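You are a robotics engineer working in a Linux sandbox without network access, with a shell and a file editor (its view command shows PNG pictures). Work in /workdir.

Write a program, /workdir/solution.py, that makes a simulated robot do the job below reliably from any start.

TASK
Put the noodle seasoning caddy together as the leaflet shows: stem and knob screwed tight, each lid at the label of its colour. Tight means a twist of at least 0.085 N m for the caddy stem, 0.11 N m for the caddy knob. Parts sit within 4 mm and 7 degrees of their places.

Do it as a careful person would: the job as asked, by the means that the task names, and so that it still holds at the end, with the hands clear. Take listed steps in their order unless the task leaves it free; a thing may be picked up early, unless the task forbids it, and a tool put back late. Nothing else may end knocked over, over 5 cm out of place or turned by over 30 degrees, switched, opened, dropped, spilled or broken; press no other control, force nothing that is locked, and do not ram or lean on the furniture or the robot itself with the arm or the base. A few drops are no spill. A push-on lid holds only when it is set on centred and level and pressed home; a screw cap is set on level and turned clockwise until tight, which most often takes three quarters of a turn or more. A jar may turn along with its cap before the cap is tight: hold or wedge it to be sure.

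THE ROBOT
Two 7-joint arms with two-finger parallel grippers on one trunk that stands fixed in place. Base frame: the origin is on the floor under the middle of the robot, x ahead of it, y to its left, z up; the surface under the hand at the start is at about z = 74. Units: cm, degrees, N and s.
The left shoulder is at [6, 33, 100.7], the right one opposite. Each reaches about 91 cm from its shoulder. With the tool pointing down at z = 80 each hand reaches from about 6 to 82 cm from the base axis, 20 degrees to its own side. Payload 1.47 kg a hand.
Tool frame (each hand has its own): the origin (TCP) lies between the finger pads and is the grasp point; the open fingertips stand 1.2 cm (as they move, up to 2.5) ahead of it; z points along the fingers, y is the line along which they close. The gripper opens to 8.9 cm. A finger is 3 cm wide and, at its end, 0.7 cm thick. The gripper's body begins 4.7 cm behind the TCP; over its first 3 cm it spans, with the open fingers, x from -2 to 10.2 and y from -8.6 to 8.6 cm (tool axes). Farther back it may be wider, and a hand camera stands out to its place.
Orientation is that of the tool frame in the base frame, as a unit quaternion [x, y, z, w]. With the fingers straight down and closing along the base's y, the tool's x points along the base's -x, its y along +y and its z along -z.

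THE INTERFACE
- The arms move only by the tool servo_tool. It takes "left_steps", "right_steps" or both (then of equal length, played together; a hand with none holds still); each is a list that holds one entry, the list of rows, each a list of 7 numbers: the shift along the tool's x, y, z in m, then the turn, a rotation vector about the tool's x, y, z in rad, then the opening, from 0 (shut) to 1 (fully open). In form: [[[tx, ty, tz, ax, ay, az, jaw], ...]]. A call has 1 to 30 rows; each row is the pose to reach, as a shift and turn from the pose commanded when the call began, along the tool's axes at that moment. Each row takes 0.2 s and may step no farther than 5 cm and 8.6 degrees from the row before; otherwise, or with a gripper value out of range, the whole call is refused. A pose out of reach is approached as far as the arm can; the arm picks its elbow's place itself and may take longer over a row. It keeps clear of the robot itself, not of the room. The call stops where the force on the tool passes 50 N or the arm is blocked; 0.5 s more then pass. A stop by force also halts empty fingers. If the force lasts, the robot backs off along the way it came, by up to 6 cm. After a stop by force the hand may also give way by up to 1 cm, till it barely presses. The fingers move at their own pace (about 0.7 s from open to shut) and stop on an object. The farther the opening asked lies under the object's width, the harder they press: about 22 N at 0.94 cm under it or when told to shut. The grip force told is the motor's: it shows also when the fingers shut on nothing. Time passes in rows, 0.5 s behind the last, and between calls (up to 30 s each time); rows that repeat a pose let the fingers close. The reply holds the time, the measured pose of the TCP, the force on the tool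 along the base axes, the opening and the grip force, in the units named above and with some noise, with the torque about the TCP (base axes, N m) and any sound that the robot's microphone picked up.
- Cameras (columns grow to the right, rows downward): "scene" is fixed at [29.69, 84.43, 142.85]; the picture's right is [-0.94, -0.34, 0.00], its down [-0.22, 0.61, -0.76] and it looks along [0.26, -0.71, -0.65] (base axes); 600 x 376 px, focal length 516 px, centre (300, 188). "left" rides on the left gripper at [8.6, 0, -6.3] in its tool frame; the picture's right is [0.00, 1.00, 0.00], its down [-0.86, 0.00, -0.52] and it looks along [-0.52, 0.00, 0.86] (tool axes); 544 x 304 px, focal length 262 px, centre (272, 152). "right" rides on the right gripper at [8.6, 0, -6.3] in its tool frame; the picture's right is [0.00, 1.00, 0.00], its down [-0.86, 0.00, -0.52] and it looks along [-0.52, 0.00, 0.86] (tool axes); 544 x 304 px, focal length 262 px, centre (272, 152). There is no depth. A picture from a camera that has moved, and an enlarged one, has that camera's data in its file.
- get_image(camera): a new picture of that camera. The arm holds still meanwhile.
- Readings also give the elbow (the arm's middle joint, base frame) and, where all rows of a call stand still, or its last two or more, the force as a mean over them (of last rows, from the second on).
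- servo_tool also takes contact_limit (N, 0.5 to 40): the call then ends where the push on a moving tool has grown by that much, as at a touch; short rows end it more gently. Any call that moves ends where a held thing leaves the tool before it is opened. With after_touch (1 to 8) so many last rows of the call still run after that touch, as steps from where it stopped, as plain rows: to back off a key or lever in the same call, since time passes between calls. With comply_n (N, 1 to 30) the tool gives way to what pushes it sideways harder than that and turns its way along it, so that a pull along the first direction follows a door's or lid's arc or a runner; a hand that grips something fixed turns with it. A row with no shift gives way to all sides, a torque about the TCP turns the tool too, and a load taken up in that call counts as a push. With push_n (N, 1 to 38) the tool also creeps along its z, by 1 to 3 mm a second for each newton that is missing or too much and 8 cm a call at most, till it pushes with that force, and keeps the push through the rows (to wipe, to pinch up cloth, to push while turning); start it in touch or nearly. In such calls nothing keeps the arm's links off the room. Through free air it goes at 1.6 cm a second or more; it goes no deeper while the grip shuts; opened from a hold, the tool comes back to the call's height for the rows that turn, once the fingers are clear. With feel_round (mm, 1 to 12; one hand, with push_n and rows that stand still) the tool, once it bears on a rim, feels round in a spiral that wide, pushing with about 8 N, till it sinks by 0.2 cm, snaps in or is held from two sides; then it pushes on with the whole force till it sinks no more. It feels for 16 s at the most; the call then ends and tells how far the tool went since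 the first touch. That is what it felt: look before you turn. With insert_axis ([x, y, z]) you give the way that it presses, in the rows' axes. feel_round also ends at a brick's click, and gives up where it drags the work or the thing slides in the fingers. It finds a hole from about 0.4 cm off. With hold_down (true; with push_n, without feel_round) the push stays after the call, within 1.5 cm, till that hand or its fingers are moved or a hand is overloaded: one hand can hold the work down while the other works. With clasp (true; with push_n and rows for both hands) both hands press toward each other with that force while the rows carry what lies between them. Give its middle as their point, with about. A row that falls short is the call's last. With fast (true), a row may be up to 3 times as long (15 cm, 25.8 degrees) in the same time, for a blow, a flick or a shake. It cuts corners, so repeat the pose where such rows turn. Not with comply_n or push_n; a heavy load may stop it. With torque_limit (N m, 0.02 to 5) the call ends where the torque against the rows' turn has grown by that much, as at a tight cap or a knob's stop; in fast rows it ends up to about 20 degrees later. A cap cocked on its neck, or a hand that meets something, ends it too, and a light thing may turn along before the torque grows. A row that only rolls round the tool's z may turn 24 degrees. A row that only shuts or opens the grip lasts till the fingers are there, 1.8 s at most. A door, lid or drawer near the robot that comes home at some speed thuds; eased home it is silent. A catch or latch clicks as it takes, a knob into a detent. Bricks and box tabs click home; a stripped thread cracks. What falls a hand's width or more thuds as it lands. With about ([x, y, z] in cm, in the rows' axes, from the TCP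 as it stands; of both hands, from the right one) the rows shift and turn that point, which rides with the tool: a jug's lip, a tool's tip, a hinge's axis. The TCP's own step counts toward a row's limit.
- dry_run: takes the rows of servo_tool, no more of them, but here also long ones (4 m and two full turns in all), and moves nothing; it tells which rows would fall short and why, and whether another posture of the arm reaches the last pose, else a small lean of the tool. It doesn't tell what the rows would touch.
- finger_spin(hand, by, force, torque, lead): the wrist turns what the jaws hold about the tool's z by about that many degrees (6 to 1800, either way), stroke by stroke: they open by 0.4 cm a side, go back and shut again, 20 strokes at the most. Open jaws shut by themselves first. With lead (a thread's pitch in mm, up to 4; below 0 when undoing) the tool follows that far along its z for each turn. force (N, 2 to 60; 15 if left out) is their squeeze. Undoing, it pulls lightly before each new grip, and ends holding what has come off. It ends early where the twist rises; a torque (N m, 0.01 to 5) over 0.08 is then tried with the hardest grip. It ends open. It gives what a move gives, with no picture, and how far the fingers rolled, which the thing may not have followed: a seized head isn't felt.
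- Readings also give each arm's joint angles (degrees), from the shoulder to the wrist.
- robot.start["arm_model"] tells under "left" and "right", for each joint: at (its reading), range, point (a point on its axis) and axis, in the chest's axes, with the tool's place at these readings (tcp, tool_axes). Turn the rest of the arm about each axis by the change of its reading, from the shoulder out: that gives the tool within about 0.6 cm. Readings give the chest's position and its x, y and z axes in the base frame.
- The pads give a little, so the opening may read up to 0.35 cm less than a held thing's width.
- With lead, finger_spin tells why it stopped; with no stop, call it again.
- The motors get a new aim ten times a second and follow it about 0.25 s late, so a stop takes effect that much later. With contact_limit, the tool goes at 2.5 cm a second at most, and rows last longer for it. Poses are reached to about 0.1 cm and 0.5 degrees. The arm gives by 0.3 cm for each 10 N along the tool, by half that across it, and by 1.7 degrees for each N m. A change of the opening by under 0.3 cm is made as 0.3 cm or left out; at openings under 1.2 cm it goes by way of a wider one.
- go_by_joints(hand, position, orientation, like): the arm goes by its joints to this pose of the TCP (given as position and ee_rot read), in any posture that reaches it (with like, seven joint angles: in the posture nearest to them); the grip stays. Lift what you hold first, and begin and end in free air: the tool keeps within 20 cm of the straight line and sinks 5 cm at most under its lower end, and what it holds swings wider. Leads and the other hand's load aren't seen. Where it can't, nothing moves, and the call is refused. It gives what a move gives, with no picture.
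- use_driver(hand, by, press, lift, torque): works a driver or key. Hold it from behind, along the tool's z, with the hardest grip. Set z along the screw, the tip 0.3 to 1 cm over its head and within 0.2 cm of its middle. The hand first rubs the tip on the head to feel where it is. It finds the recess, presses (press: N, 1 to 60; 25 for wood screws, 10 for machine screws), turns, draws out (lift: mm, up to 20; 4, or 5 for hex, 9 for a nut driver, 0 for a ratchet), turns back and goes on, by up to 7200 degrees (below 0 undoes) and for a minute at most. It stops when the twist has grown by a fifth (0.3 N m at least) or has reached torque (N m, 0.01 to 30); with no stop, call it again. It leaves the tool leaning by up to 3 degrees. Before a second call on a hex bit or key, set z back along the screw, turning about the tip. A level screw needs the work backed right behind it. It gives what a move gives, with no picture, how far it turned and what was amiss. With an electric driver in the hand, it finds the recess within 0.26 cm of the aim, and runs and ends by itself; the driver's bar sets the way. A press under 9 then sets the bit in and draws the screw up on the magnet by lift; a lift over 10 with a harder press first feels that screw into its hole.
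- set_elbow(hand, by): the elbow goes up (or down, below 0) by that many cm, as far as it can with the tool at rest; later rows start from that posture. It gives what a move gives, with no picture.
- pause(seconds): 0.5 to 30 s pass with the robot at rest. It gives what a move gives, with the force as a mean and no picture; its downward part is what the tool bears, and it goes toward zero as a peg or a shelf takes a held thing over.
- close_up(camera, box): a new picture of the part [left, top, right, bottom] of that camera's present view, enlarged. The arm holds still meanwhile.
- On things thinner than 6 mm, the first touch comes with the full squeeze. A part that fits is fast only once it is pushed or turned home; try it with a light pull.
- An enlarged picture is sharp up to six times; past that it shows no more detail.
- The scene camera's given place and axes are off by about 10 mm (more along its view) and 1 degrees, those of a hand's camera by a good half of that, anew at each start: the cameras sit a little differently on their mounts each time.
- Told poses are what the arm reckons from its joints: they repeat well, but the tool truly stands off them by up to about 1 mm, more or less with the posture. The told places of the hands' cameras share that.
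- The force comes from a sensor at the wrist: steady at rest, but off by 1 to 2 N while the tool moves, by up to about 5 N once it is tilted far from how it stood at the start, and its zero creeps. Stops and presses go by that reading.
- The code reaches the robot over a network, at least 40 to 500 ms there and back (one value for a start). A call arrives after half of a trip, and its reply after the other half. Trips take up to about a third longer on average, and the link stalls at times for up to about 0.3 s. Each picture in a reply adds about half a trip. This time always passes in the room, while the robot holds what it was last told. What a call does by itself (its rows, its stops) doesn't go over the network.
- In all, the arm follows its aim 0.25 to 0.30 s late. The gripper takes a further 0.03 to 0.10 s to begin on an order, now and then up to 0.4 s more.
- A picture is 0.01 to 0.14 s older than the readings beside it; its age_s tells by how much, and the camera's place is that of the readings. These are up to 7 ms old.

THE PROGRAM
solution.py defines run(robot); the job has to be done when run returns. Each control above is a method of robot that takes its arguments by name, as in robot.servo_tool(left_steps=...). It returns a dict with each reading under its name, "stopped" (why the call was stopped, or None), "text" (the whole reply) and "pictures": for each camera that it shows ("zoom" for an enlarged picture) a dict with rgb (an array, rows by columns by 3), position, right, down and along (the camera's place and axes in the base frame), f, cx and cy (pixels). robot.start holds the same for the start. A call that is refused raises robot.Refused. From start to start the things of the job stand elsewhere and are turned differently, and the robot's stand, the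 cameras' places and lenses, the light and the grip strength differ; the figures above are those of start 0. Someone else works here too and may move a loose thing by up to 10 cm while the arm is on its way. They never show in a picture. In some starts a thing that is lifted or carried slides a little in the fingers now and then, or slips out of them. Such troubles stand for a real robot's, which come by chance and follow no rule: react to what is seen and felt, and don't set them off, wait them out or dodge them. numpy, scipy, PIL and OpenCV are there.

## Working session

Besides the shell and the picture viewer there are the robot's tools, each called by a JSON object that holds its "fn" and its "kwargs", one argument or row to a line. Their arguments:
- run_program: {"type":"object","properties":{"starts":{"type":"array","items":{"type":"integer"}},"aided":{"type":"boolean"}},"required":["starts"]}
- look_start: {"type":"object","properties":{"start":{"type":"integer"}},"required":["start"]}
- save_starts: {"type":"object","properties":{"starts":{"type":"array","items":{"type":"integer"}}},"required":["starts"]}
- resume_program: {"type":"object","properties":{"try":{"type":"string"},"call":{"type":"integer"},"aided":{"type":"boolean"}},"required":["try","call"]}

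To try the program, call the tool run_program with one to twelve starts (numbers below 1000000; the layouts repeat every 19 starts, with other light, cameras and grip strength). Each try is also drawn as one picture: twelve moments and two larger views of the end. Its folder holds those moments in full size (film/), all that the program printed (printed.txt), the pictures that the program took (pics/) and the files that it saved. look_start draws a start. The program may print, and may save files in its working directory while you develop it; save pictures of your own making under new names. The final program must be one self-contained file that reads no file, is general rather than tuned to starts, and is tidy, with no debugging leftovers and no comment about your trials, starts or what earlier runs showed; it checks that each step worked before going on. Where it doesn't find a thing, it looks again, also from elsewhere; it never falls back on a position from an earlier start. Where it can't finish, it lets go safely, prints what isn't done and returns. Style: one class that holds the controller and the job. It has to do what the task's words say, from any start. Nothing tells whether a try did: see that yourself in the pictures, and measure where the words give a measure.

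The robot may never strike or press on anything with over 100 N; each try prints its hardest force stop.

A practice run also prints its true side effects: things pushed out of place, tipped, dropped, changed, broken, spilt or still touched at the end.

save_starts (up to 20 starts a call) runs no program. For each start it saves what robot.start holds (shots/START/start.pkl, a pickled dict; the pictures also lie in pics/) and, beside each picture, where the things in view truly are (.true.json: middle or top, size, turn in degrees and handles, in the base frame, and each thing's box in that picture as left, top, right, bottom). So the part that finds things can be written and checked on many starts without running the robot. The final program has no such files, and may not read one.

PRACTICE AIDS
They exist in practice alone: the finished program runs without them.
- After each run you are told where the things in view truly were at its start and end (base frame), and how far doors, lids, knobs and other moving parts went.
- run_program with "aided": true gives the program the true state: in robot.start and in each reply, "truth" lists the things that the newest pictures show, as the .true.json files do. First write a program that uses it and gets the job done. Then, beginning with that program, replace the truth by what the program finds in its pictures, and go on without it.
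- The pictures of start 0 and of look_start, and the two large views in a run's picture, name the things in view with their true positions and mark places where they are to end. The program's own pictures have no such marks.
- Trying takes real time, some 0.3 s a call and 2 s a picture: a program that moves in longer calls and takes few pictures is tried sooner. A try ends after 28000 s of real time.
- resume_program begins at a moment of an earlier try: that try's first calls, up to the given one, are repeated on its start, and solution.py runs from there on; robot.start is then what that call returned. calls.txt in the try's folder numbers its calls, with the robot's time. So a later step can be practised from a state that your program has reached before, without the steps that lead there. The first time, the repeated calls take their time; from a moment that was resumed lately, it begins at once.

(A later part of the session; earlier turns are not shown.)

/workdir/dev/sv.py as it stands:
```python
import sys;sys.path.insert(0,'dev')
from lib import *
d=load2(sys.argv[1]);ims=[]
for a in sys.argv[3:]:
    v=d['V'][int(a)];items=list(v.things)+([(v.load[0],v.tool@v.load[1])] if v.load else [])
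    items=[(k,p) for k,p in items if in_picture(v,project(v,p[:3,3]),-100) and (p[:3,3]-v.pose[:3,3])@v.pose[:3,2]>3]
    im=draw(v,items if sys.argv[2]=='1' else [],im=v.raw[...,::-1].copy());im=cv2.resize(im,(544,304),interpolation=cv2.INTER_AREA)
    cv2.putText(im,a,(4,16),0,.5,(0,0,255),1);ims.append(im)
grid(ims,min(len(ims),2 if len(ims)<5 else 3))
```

{"fn": "run_program", "kwargs": {
  "starts": [0,2,3,4,7,12],
  "aided": true
}}

```text
start 0: the program ran to its end; ended at 1388 s after 523 calls; force stops 0; side effects: none; picture: runs/015_start0/film.png
truly, at the start (base frame, cm): caddy tray middle [52.8, 23.7, 75.5], turned -165.0 degrees; seasoning pot middle [63.8, 40.7, 77.4], turned -61.0 degrees; red pot lid middle [57.6, -9.2, 74.8], turned 119.0 degrees; stopper spoon middle [72.8, 13.1, 74.9], turned 19.0 degrees; seasoning pot middle [72.6, 50.1, 77.4], turned -77.0 degrees; yellow pot lid middle [45.2, 4.9, 74.8], turned 140.0 degrees; stopper spoon middle [44.3, -2.2, 74.9], turned -6.0 degrees; seasoning pot middle [42.4, 40.8, 77.4], turned 139.0 degrees; blue pot lid middle [46.4, -18.7, 74.8], turned 74.0 degrees; stopper spoon middle [72.2, 19.6, 74.9], turned -90.0 degrees; seasoning pot middle [54.7, 43.1, 77.4], turned 101.0 degrees; green pot lid middle [55.5, 5.7, 74.8], turned 82.0 degrees; stopper spoon middle [76.8, -7.9, 74.9], turned -6.0 degrees; caddy stem middle [68.3, 7.3, 80.3], turned -99.0 degrees; caddy knob middle [71.6, 33.6, 75.7], turned -127.0 degrees; spoon block middle [69.5, -10.5, 77.9], turned -90.0 degrees
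truly, at the end (base frame, cm): caddy tray middle [52.5, 23.8, 75.5], turned -170.0 degrees; seasoning pot middle [49.1, 18.8, 79.0], turned 160.0 degrees; red pot lid middle [56.1, 28.8, 82.5], turned -141.0 degrees; stopper spoon middle [56.1, 28.8, 80.8], turned -60.0 degrees; seasoning pot middle [47.6, 27.3, 79.0], turned 89.0 degrees; yellow pot lid middle [47.6, 27.2, 82.5], turned 39.0 degrees; stopper spoon middle [57.5, 20.2, 80.8], turned -147.0 degrees; seasoning pot middle [56.0, 28.8, 79.0], turned 179.0 degrees; blue pot lid middle [57.6, 20.2, 82.5], turned 104.0 degrees; stopper spoon middle [49.0, 18.8, 80.8], turned -161.0 degrees; seasoning pot middle [57.5, 20.3, 79.0], turned 62.0 degrees; green pot lid middle [49.1, 18.8, 82.5], turned -2.0 degrees; stopper spoon middle [47.7, 27.2, 80.8], turned -22.0 degrees; caddy stem middle [52.5, 23.8, 81.9], turned 11.0 degrees; caddy knob middle [52.5, 23.8, 88.9], turned -41.0 degrees
Not done: []

start 2: the program ran to its end; ended at 1428 s after 513 calls; force stops 0; side effects: none; picture: runs/015_start2/film.png
truly, at the start (base frame, cm): caddy tray middle [43.4, 19.4, 75.5], turned -94.0 degrees; seasoning pot middle [39.0, 38.5, 77.4], turned -133.0 degrees; red pot lid middle [42.3, -9.5, 74.8], turned 97.0 degrees; stopper spoon middle [60.0, 15.9, 74.9], turned 1.0 degrees; seasoning pot middle [26.0, 28.9, 77.4], turned -84.0 degrees; yellow pot lid middle [27.5, -0.7, 74.8], turned 170.0 degrees; stopper spoon middle [50.8, -23.5, 74.9], turned 37.0 degrees; seasoning pot middle [47.7, 51.1, 77.4], turned 165.0 degrees; blue pot lid middle [32.4, -10.3, 74.8], turned -30.0 degrees; stopper spoon middle [59.5, -3.2, 74.9], turned 4.0 degrees; seasoning pot middle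 [58.7, 53.4, 77.4], turned -133.0 degrees; green pot lid middle [41.5, 0.4, 74.8], turned -13.0 degrees; stopper spoon middle [44.5, -18.6, 75.2], turned -65.0 degrees; caddy stem middle [48.4, 0.6, 80.3], turned -98.0 degrees; caddy knob middle [55.6, 37.2, 75.7], turned 167.0 degrees; spoon block middle [54.5, -10.5, 77.9], turned -90.0 degrees
truly, at the end (base frame, cm): caddy tray middle [43.6, 20.2, 75.5], turned -111.0 degrees; seasoning pot middle [46.2, 14.8, 79.0], turned 177.0 degrees; red pot lid middle [41.1, 25.8, 82.5], turned -116.0 degrees; stopper spoon middle [49.4, 22.7, 80.8], turned -141.0 degrees; seasoning pot middle [49.2, 22.7, 79.0], turned -48.0 degrees; yellow pot lid middle [38.3, 17.8, 82.5], turned 79.0 degrees; stopper spoon middle [46.2, 14.8, 80.8], turned -114.0 degrees; seasoning pot middle [41.2, 25.8, 79.0], turned -106.0 degrees; blue pot lid middle [49.3, 22.7, 82.5], turned 19.0 degrees; stopper spoon middle [38.2, 17.8, 80.8], turned -168.0 degrees; seasoning pot middle [38.2, 17.7, 79.0], turned 59.0 degrees; green pot lid middle [46.2, 14.8, 82.5], turned -23.0 degrees; stopper spoon middle [41.2, 25.8, 80.8], turned 80.0 degrees; caddy stem middle [43.6, 20.2, 81.9], turned 13.0 degrees; caddy knob middle [43.6, 20.2, 88.9], turned -128.0 degrees
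Not done: []

start 3: the program ran to its end; ended at 1551 s after 725 calls; force stops 0; side effects: nc spoon is still touched; picture: runs/015_start3/film.png
truly, at the start (base frame, cm): caddy tray middle [48.1, 20.3, 75.5], turned -88.0 degrees; seasoning pot middle [40.9, 43.9, 77.4], turned -177.0 degrees; red pot lid middle [45.2, -5.5, 74.8], turned -81.0 degrees; stopper spoon middle [62.8, -7.7, 74.9], turned 63.0 degrees; seasoning pot middle [33.5, 58.8, 77.4], turned -7.0 degrees; yellow pot lid middle [38.5, 6.1, 74.8], turned -89.0 degrees; stopper spoon middle [43.8, -16.6, 74.9], turned 154.0 degrees; seasoning pot middle [30.7, 20.1, 77.4], turned 128.0 degrees; blue pot lid middle [34.4, -6.6, 74.8], turned 173.0 degrees; stopper spoon middle [61.7, 11.0, 74.9], turned -43.0 degrees; seasoning pot middle [53.0, 44.0, 77.4], turned 156.0 degrees; green pot lid middle [51.8, 5.8, 74.8], turned -86.0 degrees; stopper spoon middle [47.7, -9.6, 75.6], turned 14.0 degrees; caddy stem middle [59.5, 5.1, 80.3], turned -88.0 degrees; caddy knob middle [56.6, 34.8, 75.7], turned 151.0 degrees; spoon block middle [56.6, -19.1, 77.9], turned -92.0 degrees
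truly, at the end (base frame, cm): caddy tray middle [48.2, 20.2, 75.5], turned -93.0 degrees; seasoning pot middle [44.2, 24.8, 79.0], turned -59.0 degrees; red pot lid middle [44.2, 24.7, 82.5], turned 15.0 degrees; stopper spoon middle [62.8, -7.7, 74.9], turned 63.0 degrees; seasoning pot middle [52.8, 24.3, 79.0], turned -9.0 degrees; yellow pot lid middle [43.9, 16.1, 82.5], turned -161.0 degrees; stopper spoon middle [43.8, -16.6, 74.9], turned 154.0 degrees; seasoning pot middle [52.2, 15.8, 79.0], turned 136.0 degrees; blue pot lid middle [52.9, 24.3, 82.5], turned -99.0 degrees; seasoning pot middle [43.8, 16.2, 79.0], turned 16.0 degrees; green pot lid middle [52.3, 15.7, 82.5], turned -179.0 degrees; stopper spoon middle [29.5, 57.5, 105.4], turned -58.0 degrees; caddy stem middle [48.2, 20.2, 81.9], turned 29.0 degrees; caddy knob middle [48.2, 20.2, 88.9], turned -173.0 degrees
Setback: the fingers missed the pot
Setback: the green lid isn't where it was
Setback: the green lid isn't where it was
Setback: the fingers missed the spoon
Setback: the green lid isn't where it was
Setback: the green lid isn't where it was
Setback: the green lid isn't where it was
Setback: the green lid isn't where it was
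Not done: ['spoon', 'spoon', 'spoon', 'spoon']

start 4: the program ran to its end; ended at 1105 s after 466 calls; force stops 0; side effects: none; picture: runs/015_start4/film.png
truly, at the start (base frame, cm): caddy tray middle [48.7, 18.6, 75.5], turned -92.0 degrees; seasoning pot middle [44.0, 34.6, 77.4], turned 115.0 degrees; red pot lid middle [54.6, -19.6, 74.8], turned -11.0 degrees; stopper spoon middle [39.3, -19.1, 74.9], turned -101.0 degrees; seasoning pot middle [66.8, 35.1, 77.4], turned 103.0 degrees; yellow pot lid middle [43.9, -0.8, 74.8], turned -145.0 degrees; stopper spoon middle [62.5, 8.5, 74.9], turned -139.0 degrees; seasoning pot middle [56.0, 36.9, 77.4], turned 69.0 degrees; blue pot lid middle [43.7, -11.1, 74.8], turned -104.0 degrees; stopper spoon middle [69.4, 13.1, 74.9], turned -64.0 degrees; seasoning pot middle [60.2, 50.7, 77.4], turned -12.0 degrees; green pot lid middle [52.3, -10.9, 74.8], turned 21.0 degrees; stopper spoon middle [33.7, -13.0, 74.8], turned 88.0 degrees; caddy stem middle [64.1, 1.1, 80.3], turned -52.0 degrees; caddy knob middle [70.9, 23.5, 75.7], turned 69.0 degrees; spoon block middle [64.5, -15.5, 77.9], turned -90.0 degrees
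truly, at the end (base frame, cm): caddy tray middle [48.7, 19.1, 75.5], turned -99.0 degrees; seasoning pot middle [43.8, 15.5, 79.0], turned -23.0 degrees; red pot lid middle [45.2, 24.0, 82.5], turned -40.0 degrees; stopper spoon middle [53.7, 22.7, 80.8], turned -97.0 degrees; seasoning pot middle [45.2, 24.0, 79.0], turned 175.0 degrees; yellow pot lid middle [43.9, 15.5, 82.5], turned 116.0 degrees; stopper spoon middle [45.2, 24.0, 80.8], turned -44.0 degrees; seasoning pot middle [53.7, 22.6, 79.0], turned 82.0 degrees; blue pot lid middle [53.7, 22.7, 82.5], turned -44.0 degrees; stopper spoon middle [52.3, 14.2, 80.8], turned -147.0 degrees; seasoning pot middle [52.3, 14.2, 79.0], turned -62.0 degrees; green pot lid middle [52.4, 14.2, 82.5], turned 34.0 degrees; stopper spoon middle [43.9, 15.5, 80.8], turned -160.0 degrees; caddy stem middle [48.7, 19.1, 81.9], turned 70.0 degrees; caddy knob middle [48.7, 19.1, 88.9], turned 175.0 degrees
Not done: []

start 7: the program ran to its end; ended at 1710 s after 722 calls; force stops 0; side effects: none; picture: runs/015_start7/film.png
truly, at the start (base frame, cm): caddy tray middle [48.0, 10.0, 75.5], turned -90.0 degrees; seasoning pot middle [31.9, 5.8, 77.4], turned -134.0 degrees; red pot lid middle [44.0, -12.7, 74.8], turned -92.0 degrees; stopper spoon middle [64.4, 17.0, 74.9], turned 32.0 degrees; seasoning pot middle [32.8, 22.3, 77.4], turned 38.0 degrees; yellow pot lid middle [31.6, -9.1, 74.8], turned -84.0 degrees; stopper spoon middle [28.0, -16.4, 74.9], turned -157.0 degrees; seasoning pot middle [46.0, 28.3, 77.4], turned -136.0 degrees; blue pot lid middle [40.1, -23.1, 74.8], turned -105.0 degrees; stopper spoon middle [62.5, 2.4, 74.9], turned -54.0 degrees; seasoning pot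 middle [47.0, 39.5, 77.4], turned -78.0 degrees; green pot lid middle [49.0, -5.0, 74.8], turned -90.0 degrees; stopper spoon middle [50.0, -7.2, 75.8], turned 13.0 degrees; caddy stem middle [56.6, -7.2, 80.3], turned -115.0 degrees; caddy knob middle [61.0, 37.6, 75.7], turned -154.0 degrees; spoon block middle [59.5, -20.5, 77.9], turned -90.0 degrees
truly, at the end (base frame, cm): caddy tray middle [47.9, 10.2, 75.5], turned -96.0 degrees; seasoning pot middle [52.7, 14.0, 79.0], turned -50.0 degrees; red pot lid middle [44.1, 14.9, 82.5], turned -32.0 degrees; stopper spoon middle [52.6, 14.0, 80.8], turned -96.0 degrees; seasoning pot middle [51.8, 5.4, 79.0], turned 22.0 degrees; yellow pot lid middle [43.3, 6.4, 82.5], turned -130.0 degrees; stopper spoon middle [51.8, 5.4, 80.8], turned -139.0 degrees; seasoning pot middle [43.2, 6.3, 79.0], turned 91.0 degrees; blue pot lid middle [52.6, 14.0, 82.5], turned -91.0 degrees; stopper spoon middle [43.3, 6.4, 80.8], turned 149.0 degrees; seasoning pot middle [44.0, 14.9, 79.0], turned 65.0 degrees; green pot lid middle [51.8, 5.5, 82.5], turned -74.0 degrees; stopper spoon middle [44.0, 14.9, 80.8], turned -36.0 degrees; caddy stem middle [47.9, 10.2, 81.9], turned 5.0 degrees; caddy knob middle [47.9, 10.2, 88.9], turned -73.0 degrees
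Setback: the spoon isn't where it seemed to be
Setback: the spoon isn't where it seemed to be
Setback: the pot has left the fingers
Setback: the fingers met something on their way to the pot
Setback: the spoon has left the fingers
Setback: the spoon has left the fingers
Not done: []

start 12: the program ran to its end; ended at 1565 s after 597 calls; force stops 0; side effects: none; picture: runs/015_start12/film.png
truly, at the start (base frame, cm): caddy tray middle [56.7, 26.2, 75.5], turned -93.0 degrees; seasoning pot middle [57.1, 42.4, 77.4], turned 75.0 degrees; red pot lid middle [59.9, 0.1, 74.8], turned 100.0 degrees; stopper spoon middle [63.9, 6.5, 75.2], turned -175.0 degrees; seasoning pot middle [71.1, 50.7, 77.4], turned -35.0 degrees; yellow pot lid middle [44.4, 7.9, 74.8], turned -99.0 degrees; stopper spoon middle [67.5, -12.9, 74.9], turned -165.0 degrees; seasoning pot middle [41.1, 25.3, 77.4], turned 160.0 degrees; blue pot lid middle [46.3, -3.7, 74.8], turned 177.0 degrees; stopper spoon middle [54.4, -9.4, 74.9], turned 144.0 degrees; seasoning pot middle [56.4, 56.0, 77.4], turned 84.0 degrees; green pot lid middle [55.5, 10.6, 74.8], turned -152.0 degrees; stopper spoon middle [72.6, 6.3, 75.2], turned -95.0 degrees; caddy stem middle [74.8, 10.2, 80.3], turned -116.0 degrees; caddy knob middle [73.9, 31.6, 75.7], turned 65.0 degrees; spoon block middle [73.2, -7.9, 77.9], turned -92.0 degrees
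truly, at the end (base frame, cm): caddy tray middle [56.6, 26.2, 75.5], turned -104.0 degrees; seasoning pot middle [59.8, 21.0, 79.0], turned 31.0 degrees; red pot lid middle [53.6, 31.4, 82.5], turned 177.0 degrees; stopper spoon middle [53.6, 31.4, 80.8], turned -79.0 degrees; seasoning pot middle [51.3, 23.2, 79.0], turned 91.0 degrees; yellow pot lid middle [51.3, 23.2, 82.5], turned 171.0 degrees; stopper spoon middle [51.3, 23.2, 80.8], turned -160.0 degrees; seasoning pot middle [53.6, 31.5, 79.0], turned -64.0 degrees; blue pot lid middle [62.0, 29.3, 82.5], turned -128.0 degrees; stopper spoon middle [62.0, 29.3, 80.8], turned -34.0 degrees; seasoning pot middle [61.9, 29.3, 79.0], turned 90.0 degrees; green pot lid middle [59.9, 21.0, 82.5], turned -158.0 degrees; caddy stem middle [56.6, 26.2, 81.9], turned 6.0 degrees; caddy knob middle [56.6, 26.2, 88.9], turned 134.0 degrees
Setback: the fingers missed the spoon
Not done: []
```

```bash
cd /workdir && cut -c1-210 runs/015_start3/log.txt | grep -v '^\[[0-9]*\]   \(down\|press\|spin\)' | head -150
```

```text
[31] recognise [0, 7] missing [] tray(48,19) leaflet(69,11) block(57,-19) red(45,-6) yellow(38,5) green(52,6) blue(34,-7) pot(30,21) pot(53,43) pot(41,43) pot(34,58) knob(57,34) spoon(44,-15) spoon(65,-9) spoon
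[62] mount left [-0.32  0.2  -0.78] [ 0.57 -0.91 -0.98]
[97] mount right [0.02 0.17 0.5 ] [ 0.28  0.33 -0.18]
[97] recognise [0, 7] missing [] tray(48,20) leaflet(69,11) block(57,-19) red(45,-6) yellow(38,6) green(52,6) blue(34,-7) pot(30,20) pot(53,44) pot(33,58) pot(41,44) knob(57,35) spoon(65,-9) spoon(45,-15) spoon
[97] PLAN stem stan [59.34  5.05] left SEAT [48.02 20.25] worth 1.00 w 1.6 open 3.8 z 85.1 yaw -30 lean [0. 0.] call 56
[119]   refit stem [23] True 0.90 [59.63  5.11 74.  ] err [ 0.13  0.01 -0.05]
[135]   load 24 0.75 d [-0.07 -0.01  0.01] tilt 0.0 w 1.55 err [0.08 0.02 0.02]
[135]   refit tray [25] True 0.98 [48.09 20.32 74.  ] err [-0.01  0.02  0.  ]
[264]   call finger_spin the twist at the wrist rose to the torque asked for []
[268]   twist 0.14 [47.95 20.35 86.79]
[270] PLAN knob stan [56.52 34.62] left SEAT [48.09 20.32] worth 0.94 w 3.6 open 5.8 z 77.5 yaw 50 lean [0. 0.] call 92
[275]   refit knob [27] True 0.95 [56.63 34.84 74.  ] err [0.03 0.04 0.  ]
[288]   load 28 0.88 d [-0.13  0.04  0.01] tilt 0.0 w 3.51 err [ 0.02  0.04 -0.01]
[288]   refit tray [29] True 0.99 [47.93 20.4  74.  ] err [0.03 0.   0.  ]
[288]   refit stem [30] True 0.65 [47.94 20.42 75.6 ] err [ 0.04  0.02 -0.05]
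[453]   call finger_spin the twist at the wrist rose to the torque asked for []
[463]   twist 0.19 [47.87 20.43 90.69]
[465] PLAN pot stan [30.39 20.07] left SEAT [52.39 16.2 ] worth 0.79 w 5.4 open 7.6 z 80.1 yaw -30 lean [-23.  13.] call 128
[470]   refit pot [32] True 0.64 [30.9  20.06 74.  ] err [ 0.2  -0.04  0.  ]
[490]   load 33 0.77 d [-0.22 -0.02  0.2 ] tilt 0.0 w 5.4 err [-0.04  0.07 -0.03]
[490]   refit tray [34] True 0.71 [47.79 20.5  74.  ] err [-0.01 -0.    0.  ]
[502] PLAN pot stan [33.07 58.48] left SEAT [52.12 24.83] worth 0.79 w 5.4 open 7.6 z 80.1 yaw 40 lean [-20. -17.] call 149
[512]   refit pot [36] True 0.61 [33.59 59.01 74.  ] err [0.09 0.21 0.  ]
[532]   load 37 0.82 d [-0.21 -0.12  0.2 ] tilt 0.7 w 5.4 err [ 0.01  0.06 -0.12]
[532]   refit tray [38] True 0.82 [47.87 20.46 74.  ] err [ 0.07 -0.04  0.  ]
[544] PLAN pot stan [52.87 44.01] left SEAT [43.52 16.14] worth 0.78 w 5.4 open 7.6 z 80.1 yaw 10 lean [-26.  -5.] call 171
[548]   refit pot [40] True 0.65 [53.25 44.15 74.  ] err [0.25 0.15 0.  ]
[574]   load 41 0.80 d [-0.29  0.04  0.29] tilt 0.7 w 5.29 err [-0.03  0.05 -0.11]
[574]   refit tray [42] True 0.73 [47.85 20.5  74.  ] err [0.05 0.   0.  ]
[597]   wiggle [43.77 16.34 75.42] [-5.0, 2.1, 8.8]
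[603] PLAN pot stan [40.86 43.71] left SEAT [43.52 24.84] worth 0.54 w 5.4 open 7.6 z 79.8 yaw 20 lean [-8. -3.] call 194
[615]   refit pot [44] True 0.60 [41.01 43.93 74.  ] err [0.11 0.03 0.  ]
[625] PRINT Setback: the fingers missed the pot
[653]   refit tray [45, 46, 47, 48, 49, 50, 51, 52] True 0.81 [48.18 20.14 74.  ] err [-0.02 -0.06  0.  ]
[653] recognise [45, 52] missing [] tray(48,20) leaflet(69,11) block(57,-19) red(45,-6) yellow(38,6) green(52,6) blue(34,-7) pot(48,39) spoon(65,-9) spoon(60,9) spoon(45,-15) spoon(48,-12)
[665]   inspect pot 54 standing [48.16 39.37 74.  ] axis [0. 0. 1.] 0.71 err [0.06 0.07 0.  ]
[665] PLAN pot stan [48.16 39.37] left SEAT [44.11 24.72] worth 0.55 w 5.4 open 7.6 z 80.1 yaw 10 lean [-26.  -5.] call 234
[673]   refit pot [56] True 0.62 [48.35 39.44 74.  ] err [0.25 0.14 0.  ]
[695]   load 57 0.75 d [-0.2   0.02  0.12] tilt 0.0 w 5.37 err [-0.03  0.05 -0.08]
[695]   refit tray [58] True 0.86 [48.22 20.24 74.  ] err [0.02 0.04 0.  ]
[724]   inspect spoon 60 lying [ 48.13 -12.07  75.24] axis [ 0.22 -0.97 -0.11] 0.83 err [-0.1  -0.09 -0.08]
[724] PLAN spoon lyin [ 48.13 -12.07] left SHIFT [54. 42.] worth 0.22 w 2.8 open 4.4 z 77.8 yaw -169 lean [ 8. 17.] call 261
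[744]   refit spoon [62] True 0.63 [ 48.22 -12.05  75.24] err [-0.11 -0.09 -0.08]
[772]   load 63 0.81 d [ 0.05  0.09 -0.1 ] tilt 0.2 w 2.85 err [0.17 0.14 0.04]
[780] PLAN green stan [51.85  5.7 ] right SEAT [52.32 15.7 ] worth 0.99 w 5.5 open 7.7 z 76.8 yaw 60 lean [0. 0.] call 284
[792]   refit green [65] True 0.82 [51.74  5.73 74.  ] err [-0.06 -0.07  0.  ]
[812]   load 66 0.95 d [ 0.01  0.1  -0.1 ] tilt 0.0 w 5.48 err [-0.18 -0.1   0.09]
[812]   refit tray [67] True 0.94 [48.02 20.14 74.  ] err [-0.18 -0.06  0.  ]
[822] PLAN blue stan [34.42 -6.82] left SEAT [52.58 24.23] worth 0.93 w 5.5 open 7.7 z 77.0 yaw -50 lean [-5.  6.] call 306
[835]   refit blue [69] True 0.92 [34.54 -6.71 74.  ] err [ 0.14 -0.11  0.  ]
[856]   load 70 0.79 d [-0.07  0.08  0.01] tilt 0.0 w 5.33 err [ 0.11  0.03 -0.06]
[856]   refit tray [71] True 0.99 [48.29 20.18 74.  ] err [ 0.09 -0.02  0.  ]
[867] PLAN yellow stan [38.41  5.94] left SEAT [43.76 16.06] worth 0.91 w 5.5 open 7.7 z 77.0 yaw -60 lean [-4.  7.] call 331
[877]   refit yellow [73] True 0.99 [38.58  6.   74.  ] err [ 0.08 -0.1   0.  ]
[896]   load 74 0.82 d [-0.07  0.   -0.01] tilt 0.0 w 5.48 err [-0.   -0.01  0.01]
[896]   refit tray [75] True 1.00 [48.23 20.29 74.  ] err [0.03 0.09 0.  ]
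[906] PLAN red stan [45.26 -5.62] right SEAT [44.11 24.81] worth 0.88 w 5.5 open 7.7 z 76.8 yaw 30 lean [0. 0.] call 352
[916]   refit red [77] True 0.97 [45.18 -5.58 74.  ] err [-0.02 -0.08  0.  ]
[937]   load 78 0.87 d [ 0.1  -0.09 -0.02] tilt 0.0 w 5.44 err [-0.03 -0.04  0.1 ]
[937]   refit tray [79] True 0.92 [48.2  20.17 74.  ] err [-0.   -0.03  0.  ]
[960]   inspect spoon 81 lying [64.93 -8.86 75.24] axis [ 0.87 -0.46  0.18] 0.82 err [ 0.   -0.04 -0.11]
[977]   inspect spoon 83 lying [60.09  9.22 75.24] axis [-0.67 -0.72  0.17] 0.71 err [ 0.04 -0.01 -0.07]
[991]   inspect spoon 85 lying [ 44.76 -14.44  75.24] axis [0.41 0.9  0.14] 0.89 err [-0.05 -0.04 -0.01]
[1007]   inspect spoon 87 lying [53.9  41.95 74.94] axis [-0.49  0.86  0.12] 0.90 err [-0.    0.03 -0.26]
[1007] PLAN spoon lyin [53.9  41.95] left SEAT [52.29 15.61] worth 0.88 w 2.5 open 4.3 z 76.9 yaw -58 lean [ 12. -32.] call 407
[1017]   refit spoon [89] True 0.88 [53.87 42.   74.94] err [-0.05  0.07 -0.26]
[1037]   load 90 0.86 d [ 0.45  0.07 -0.25] tilt 0.8 w 2.48 err [ 0.24  0.03 -0.17]
[1038]   load 91 0.86 d [ 0.01  0.03 -0.01] tilt 0.4 w 2.48 err [ 0.24  0.1  -0.13]
[1038]   refit green [92] False 0.00 [52.29 15.61 81.7 ] err [-0.01 -0.09  0.  ]
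[1038] PRINT Setback: the green lid isn't where it was
[1050]   load 93 0.94 d [-0.28 -0.03  0.05] tilt 1.3 w 2.48 err [0.05 0.03 0.06]
[1084]   refit tray [94, 95, 96, 97, 98, 99, 100, 101] True 0.79 [48.14 20.12 74.  ] err [-0.06 -0.08  0.  ]
[1084] recognise [94, 101] missing [] tray(48,20) leaflet(69,11) block(57,-19) spoon(65,-9) spoon(60,9) spoon(45,-14) spoon(54,42)
[1093]   inspect spoon 103 lying [53.89 41.96 74.96] axis [-0.49  0.86  0.12] 0.91 err [ 0.09  0.04 -0.25]
[1093] PLAN spoon lyin [53.89 41.96] left SEAT [52.21 15.54] worth 0.77 w 2.5 open 4.3 z 77.2 yaw -61 lean [ 15. -31.] call 459
[1104]   refit spoon [105] True 0.88 [53.84 42.03 74.96] err [ 0.01  0.1  -0.25]
[1123]   load 106 0.85 d [ 0.46 -0.06 -0.23] tilt 1.1 w 2.44 err [ 0.23  0.07 -0.14]
[1124]   load 107 0.89 d [-0.01 -0.05 -0.  ] tilt 0.9 w 2.44 err [ 0.19  0.04 -0.13]
[1124]   refit green [108] False 0.00 [52.21 15.54 81.7 ] err [-0.09 -0.16  0.  ]
[1124] PRINT Setback: the green lid isn't where it was
[1136]   load 109 0.89 d [-0.25 -0.02 -0.01] tilt 0.6 w 2.44 err [-0.01  0.05  0.1 ]
[1172]   refit tray [110, 111, 112, 113, 114, 115, 116, 117] True 0.78 [48.14 20.12 74.  ] err [-0.06 -0.08  0.  ]
[1172] recognise [110, 117] missing [] tray(48,20) leaflet(69,11) block(57,-19) spoon(65,-9) spoon(60,9) spoon(45,-14) spoon(54,42)
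[1182]   inspect spoon 119 lying [53.82 41.94 74.98] axis [-0.49  0.86  0.12] 0.91 err [ 0.02  0.03 -0.22]
[1182] PLAN spoon lyin [53.82 41.94] left SEAT [52.21 15.54] worth 0.91 w 2.5 open 4.3 z 75.7 yaw -101 lean [ 71. -25.] call 511
[1193]   refit spoon [121] True 0.88 [53.69 41.85 74.98] err [-0.15 -0.09 -0.22]
[1202] PRINT Setback: the fingers missed the spoon
[1234]   refit tray [122, 123, 124, 125, 126, 127, 128, 129] True 0.79 [48.14 20.13 74.  ] err [-0.06 -0.07  0.  ]
[1234] recognise [122, 129] missing [] tray(48,20) leaflet(69,11) block(57,-19) spoon(65,-9) spoon(54,42) spoon(60,9) spoon(45,-14)
[1245]   inspect spoon 131 lying [53.77 41.93 74.9 ] axis [-0.49  0.86  0.12] 0.88 err [-0.02  0.01 -0.3 ]
[1245] PLAN spoon lyin [53.77 41.93] left SEAT [52.21 15.55] worth 0.89 w 2.5 open 4.3 z 76.8 yaw -57 lean [ 11. -33.] call 549
[1256]   refit spoon [133] True 0.88 [53.71 41.98 74.9 ] err [-0.1   0.06 -0.3 ]
[1276]   load 134 0.87 d [ 0.45  0.04 -0.24] tilt 0.9 w 2.48 err [ 0.14  0.08 -0.07]
[1277]   load 135 0.87 d [ 0.03  0.03 -0.06] tilt 0.3 w 2.48 err [ 0.25  0.04 -0.17]
[1277]   refit green [136] False 0.00 [52.21 15.55 81.7 ] err [-0.09 -0.15  0.  ]
[1277] PRINT Setback: the green lid isn't where it was
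[1289]   load 137 0.94 d [-0.29 -0.1   0.03] tilt 1.3 w 2.48 err [0.07 0.1  0.03]
[1324]   refit tray [138, 139, 140, 141, 142, 143, 144, 145] True 0.78 [48.12 20.1  74.  ] err [-0.08 -0.1   0.  ]
[1324] recognise [138, 145] missing [] tray(48,20) leaflet(69,11) block(57,-19) spoon(65,-9) spoon(60,9) spoon(45,-14) spoon(54,42)
[1334]   inspect spoon 147 lying [53.72 41.9  74.97] axis [-0.49  0.86  0.12] 0.91 err [ 0.02  0.08 -0.23]
[1334] PLAN spoon lyin [53.72 41.9 ] left SEAT [52.18 15.52] worth 0.86 w 2.5 open 4.3 z 76.9 yaw -58 lean [ 14. -31.] call 601
[1344]   refit spoon [149] True 0.84 [53.66 41.97 74.97] err [-0.05  0.15 -0.23]
[1364]   load 150 0.85 d [ 0.48  0.06 -0.22] tilt 0.9 w 2.48 err [ 0.24  0.08 -0.11]
[1365]   load 151 0.89 d [-0.03 -0.01  0.08] tilt 0.4 w 2.48 err [ 0.2   0.13 -0.1 ]
[1365]   refit green [152] False 0.00 [52.18 15.52 81.7 ] err [-0.12 -0.18  0.  ]
[1365] PRINT Setback: the green lid isn't where it was
[1377]   load 153 0.95 d [-0.22 -0.05 -0.06] tilt 0.4 w 2.48 err [0.   0.06 0.14]
[1414]   refit tray [154, 155, 156, 157, 158, 159, 160, 161] True 0.78 [48.14 20.14 74.  ] err [-0.06 -0.06  0.  ]
[1414] recognise [154, 161] missing [] tray(48,20) leaflet(69,11) block(57,-19) spoon(65,-9) spoon(60,9) spoon(45,-14) spoon(54,42)
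[1423]   inspect spoon 163 lying [53.67 41.94 74.96] axis [-0.49  0.86  0.12] 0.89 err [ 0.08  0.03 -0.25]
[1423] PLAN spoon lyin [53.67 41.94] left SEAT [52.21 15.56] worth 0.71 w 2.5 open 4.3 z 77.2 yaw -64 lean [ 19. -28.] call 653
[1434]   refit spoon [165] True 0.84 [53.62 41.97 74.96] err [ 0.02  0.05 -0.25]
[1454]   load 166 0.81 d [ 0.4  -0.02 -0.25] tilt 0.6 w 2.48 err [ 0.18  0.02 -0.16]
[1455]   load 167 0.88 d [ 0.1   0.   -0.04] tilt 0.1 w 2.48 err [ 0.28  0.07 -0.13]
[1455]   refit green [168] False 0.00 [52.21 15.56 81.7 ] err [-0.09 -0.14  0.  ]
[1455] PRINT Setback: the green lid isn't where it was
[1467]   load 169 0.84 d [-0.3  -0.01  0.05] tilt 0.4 w 2.48 err [-0.02  0.06  0.06]
[1502]   refit tray [170, 171, 172, 173, 174, 175, 176, 177] True 0.76 [48.14 20.14 74.  ] err [-0.06 -0.06  0.  ]
[1502] recognise [170, 177] missing [] tray(48,20) leaflet(69,11) block(57,-19) spoon(65,-9) spoon(60,9) spoon(54,42) spoon(45,-14)
[1514]   inspect spoon 179 lying [53.63 41.99 74.99] axis [-0.5   0.86  0.12] 0.92 err [ 0.05  0.08 -0.21]
[1514] PLAN spoon lyin [53.63 41.99] left SEAT [52.21 15.56] worth 0.88 w 2.5 open 4.3 z 77.0 yaw -57 lean [ 12. -32.] call 705
[1524]   refit spoon [181] True 0.90 [53.62 42.03 74.99] err [ 0.01  0.11 -0.21]
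[1544]   load 182 0.88 d [ 0.54  0.03 -0.25] tilt 1.0 w 2.48 err [ 0.27  0.13 -0.12]
[1545]   load 183 0.88 d [-0.08  0.05 -0.03] tilt 0.1 w 2.48 err [ 0.31  0.08 -0.09]
[1545]   refit green [184] False 0.00 [52.21 15.56 81.7 ] err [-0.09 -0.14  0.  ]
[1545] PRINT Setback: the green lid isn't where it was
[1551] PRINT Not done: ['spoon', 'spoon', 'spoon', 'spoon']
[1551] min right elbow y -38.1 pictures 185
```

```bash
cd /workdir && python3 dev/sv.py 015_start3 1 87 89 90 91 92 93
```

```text
(no output)
```

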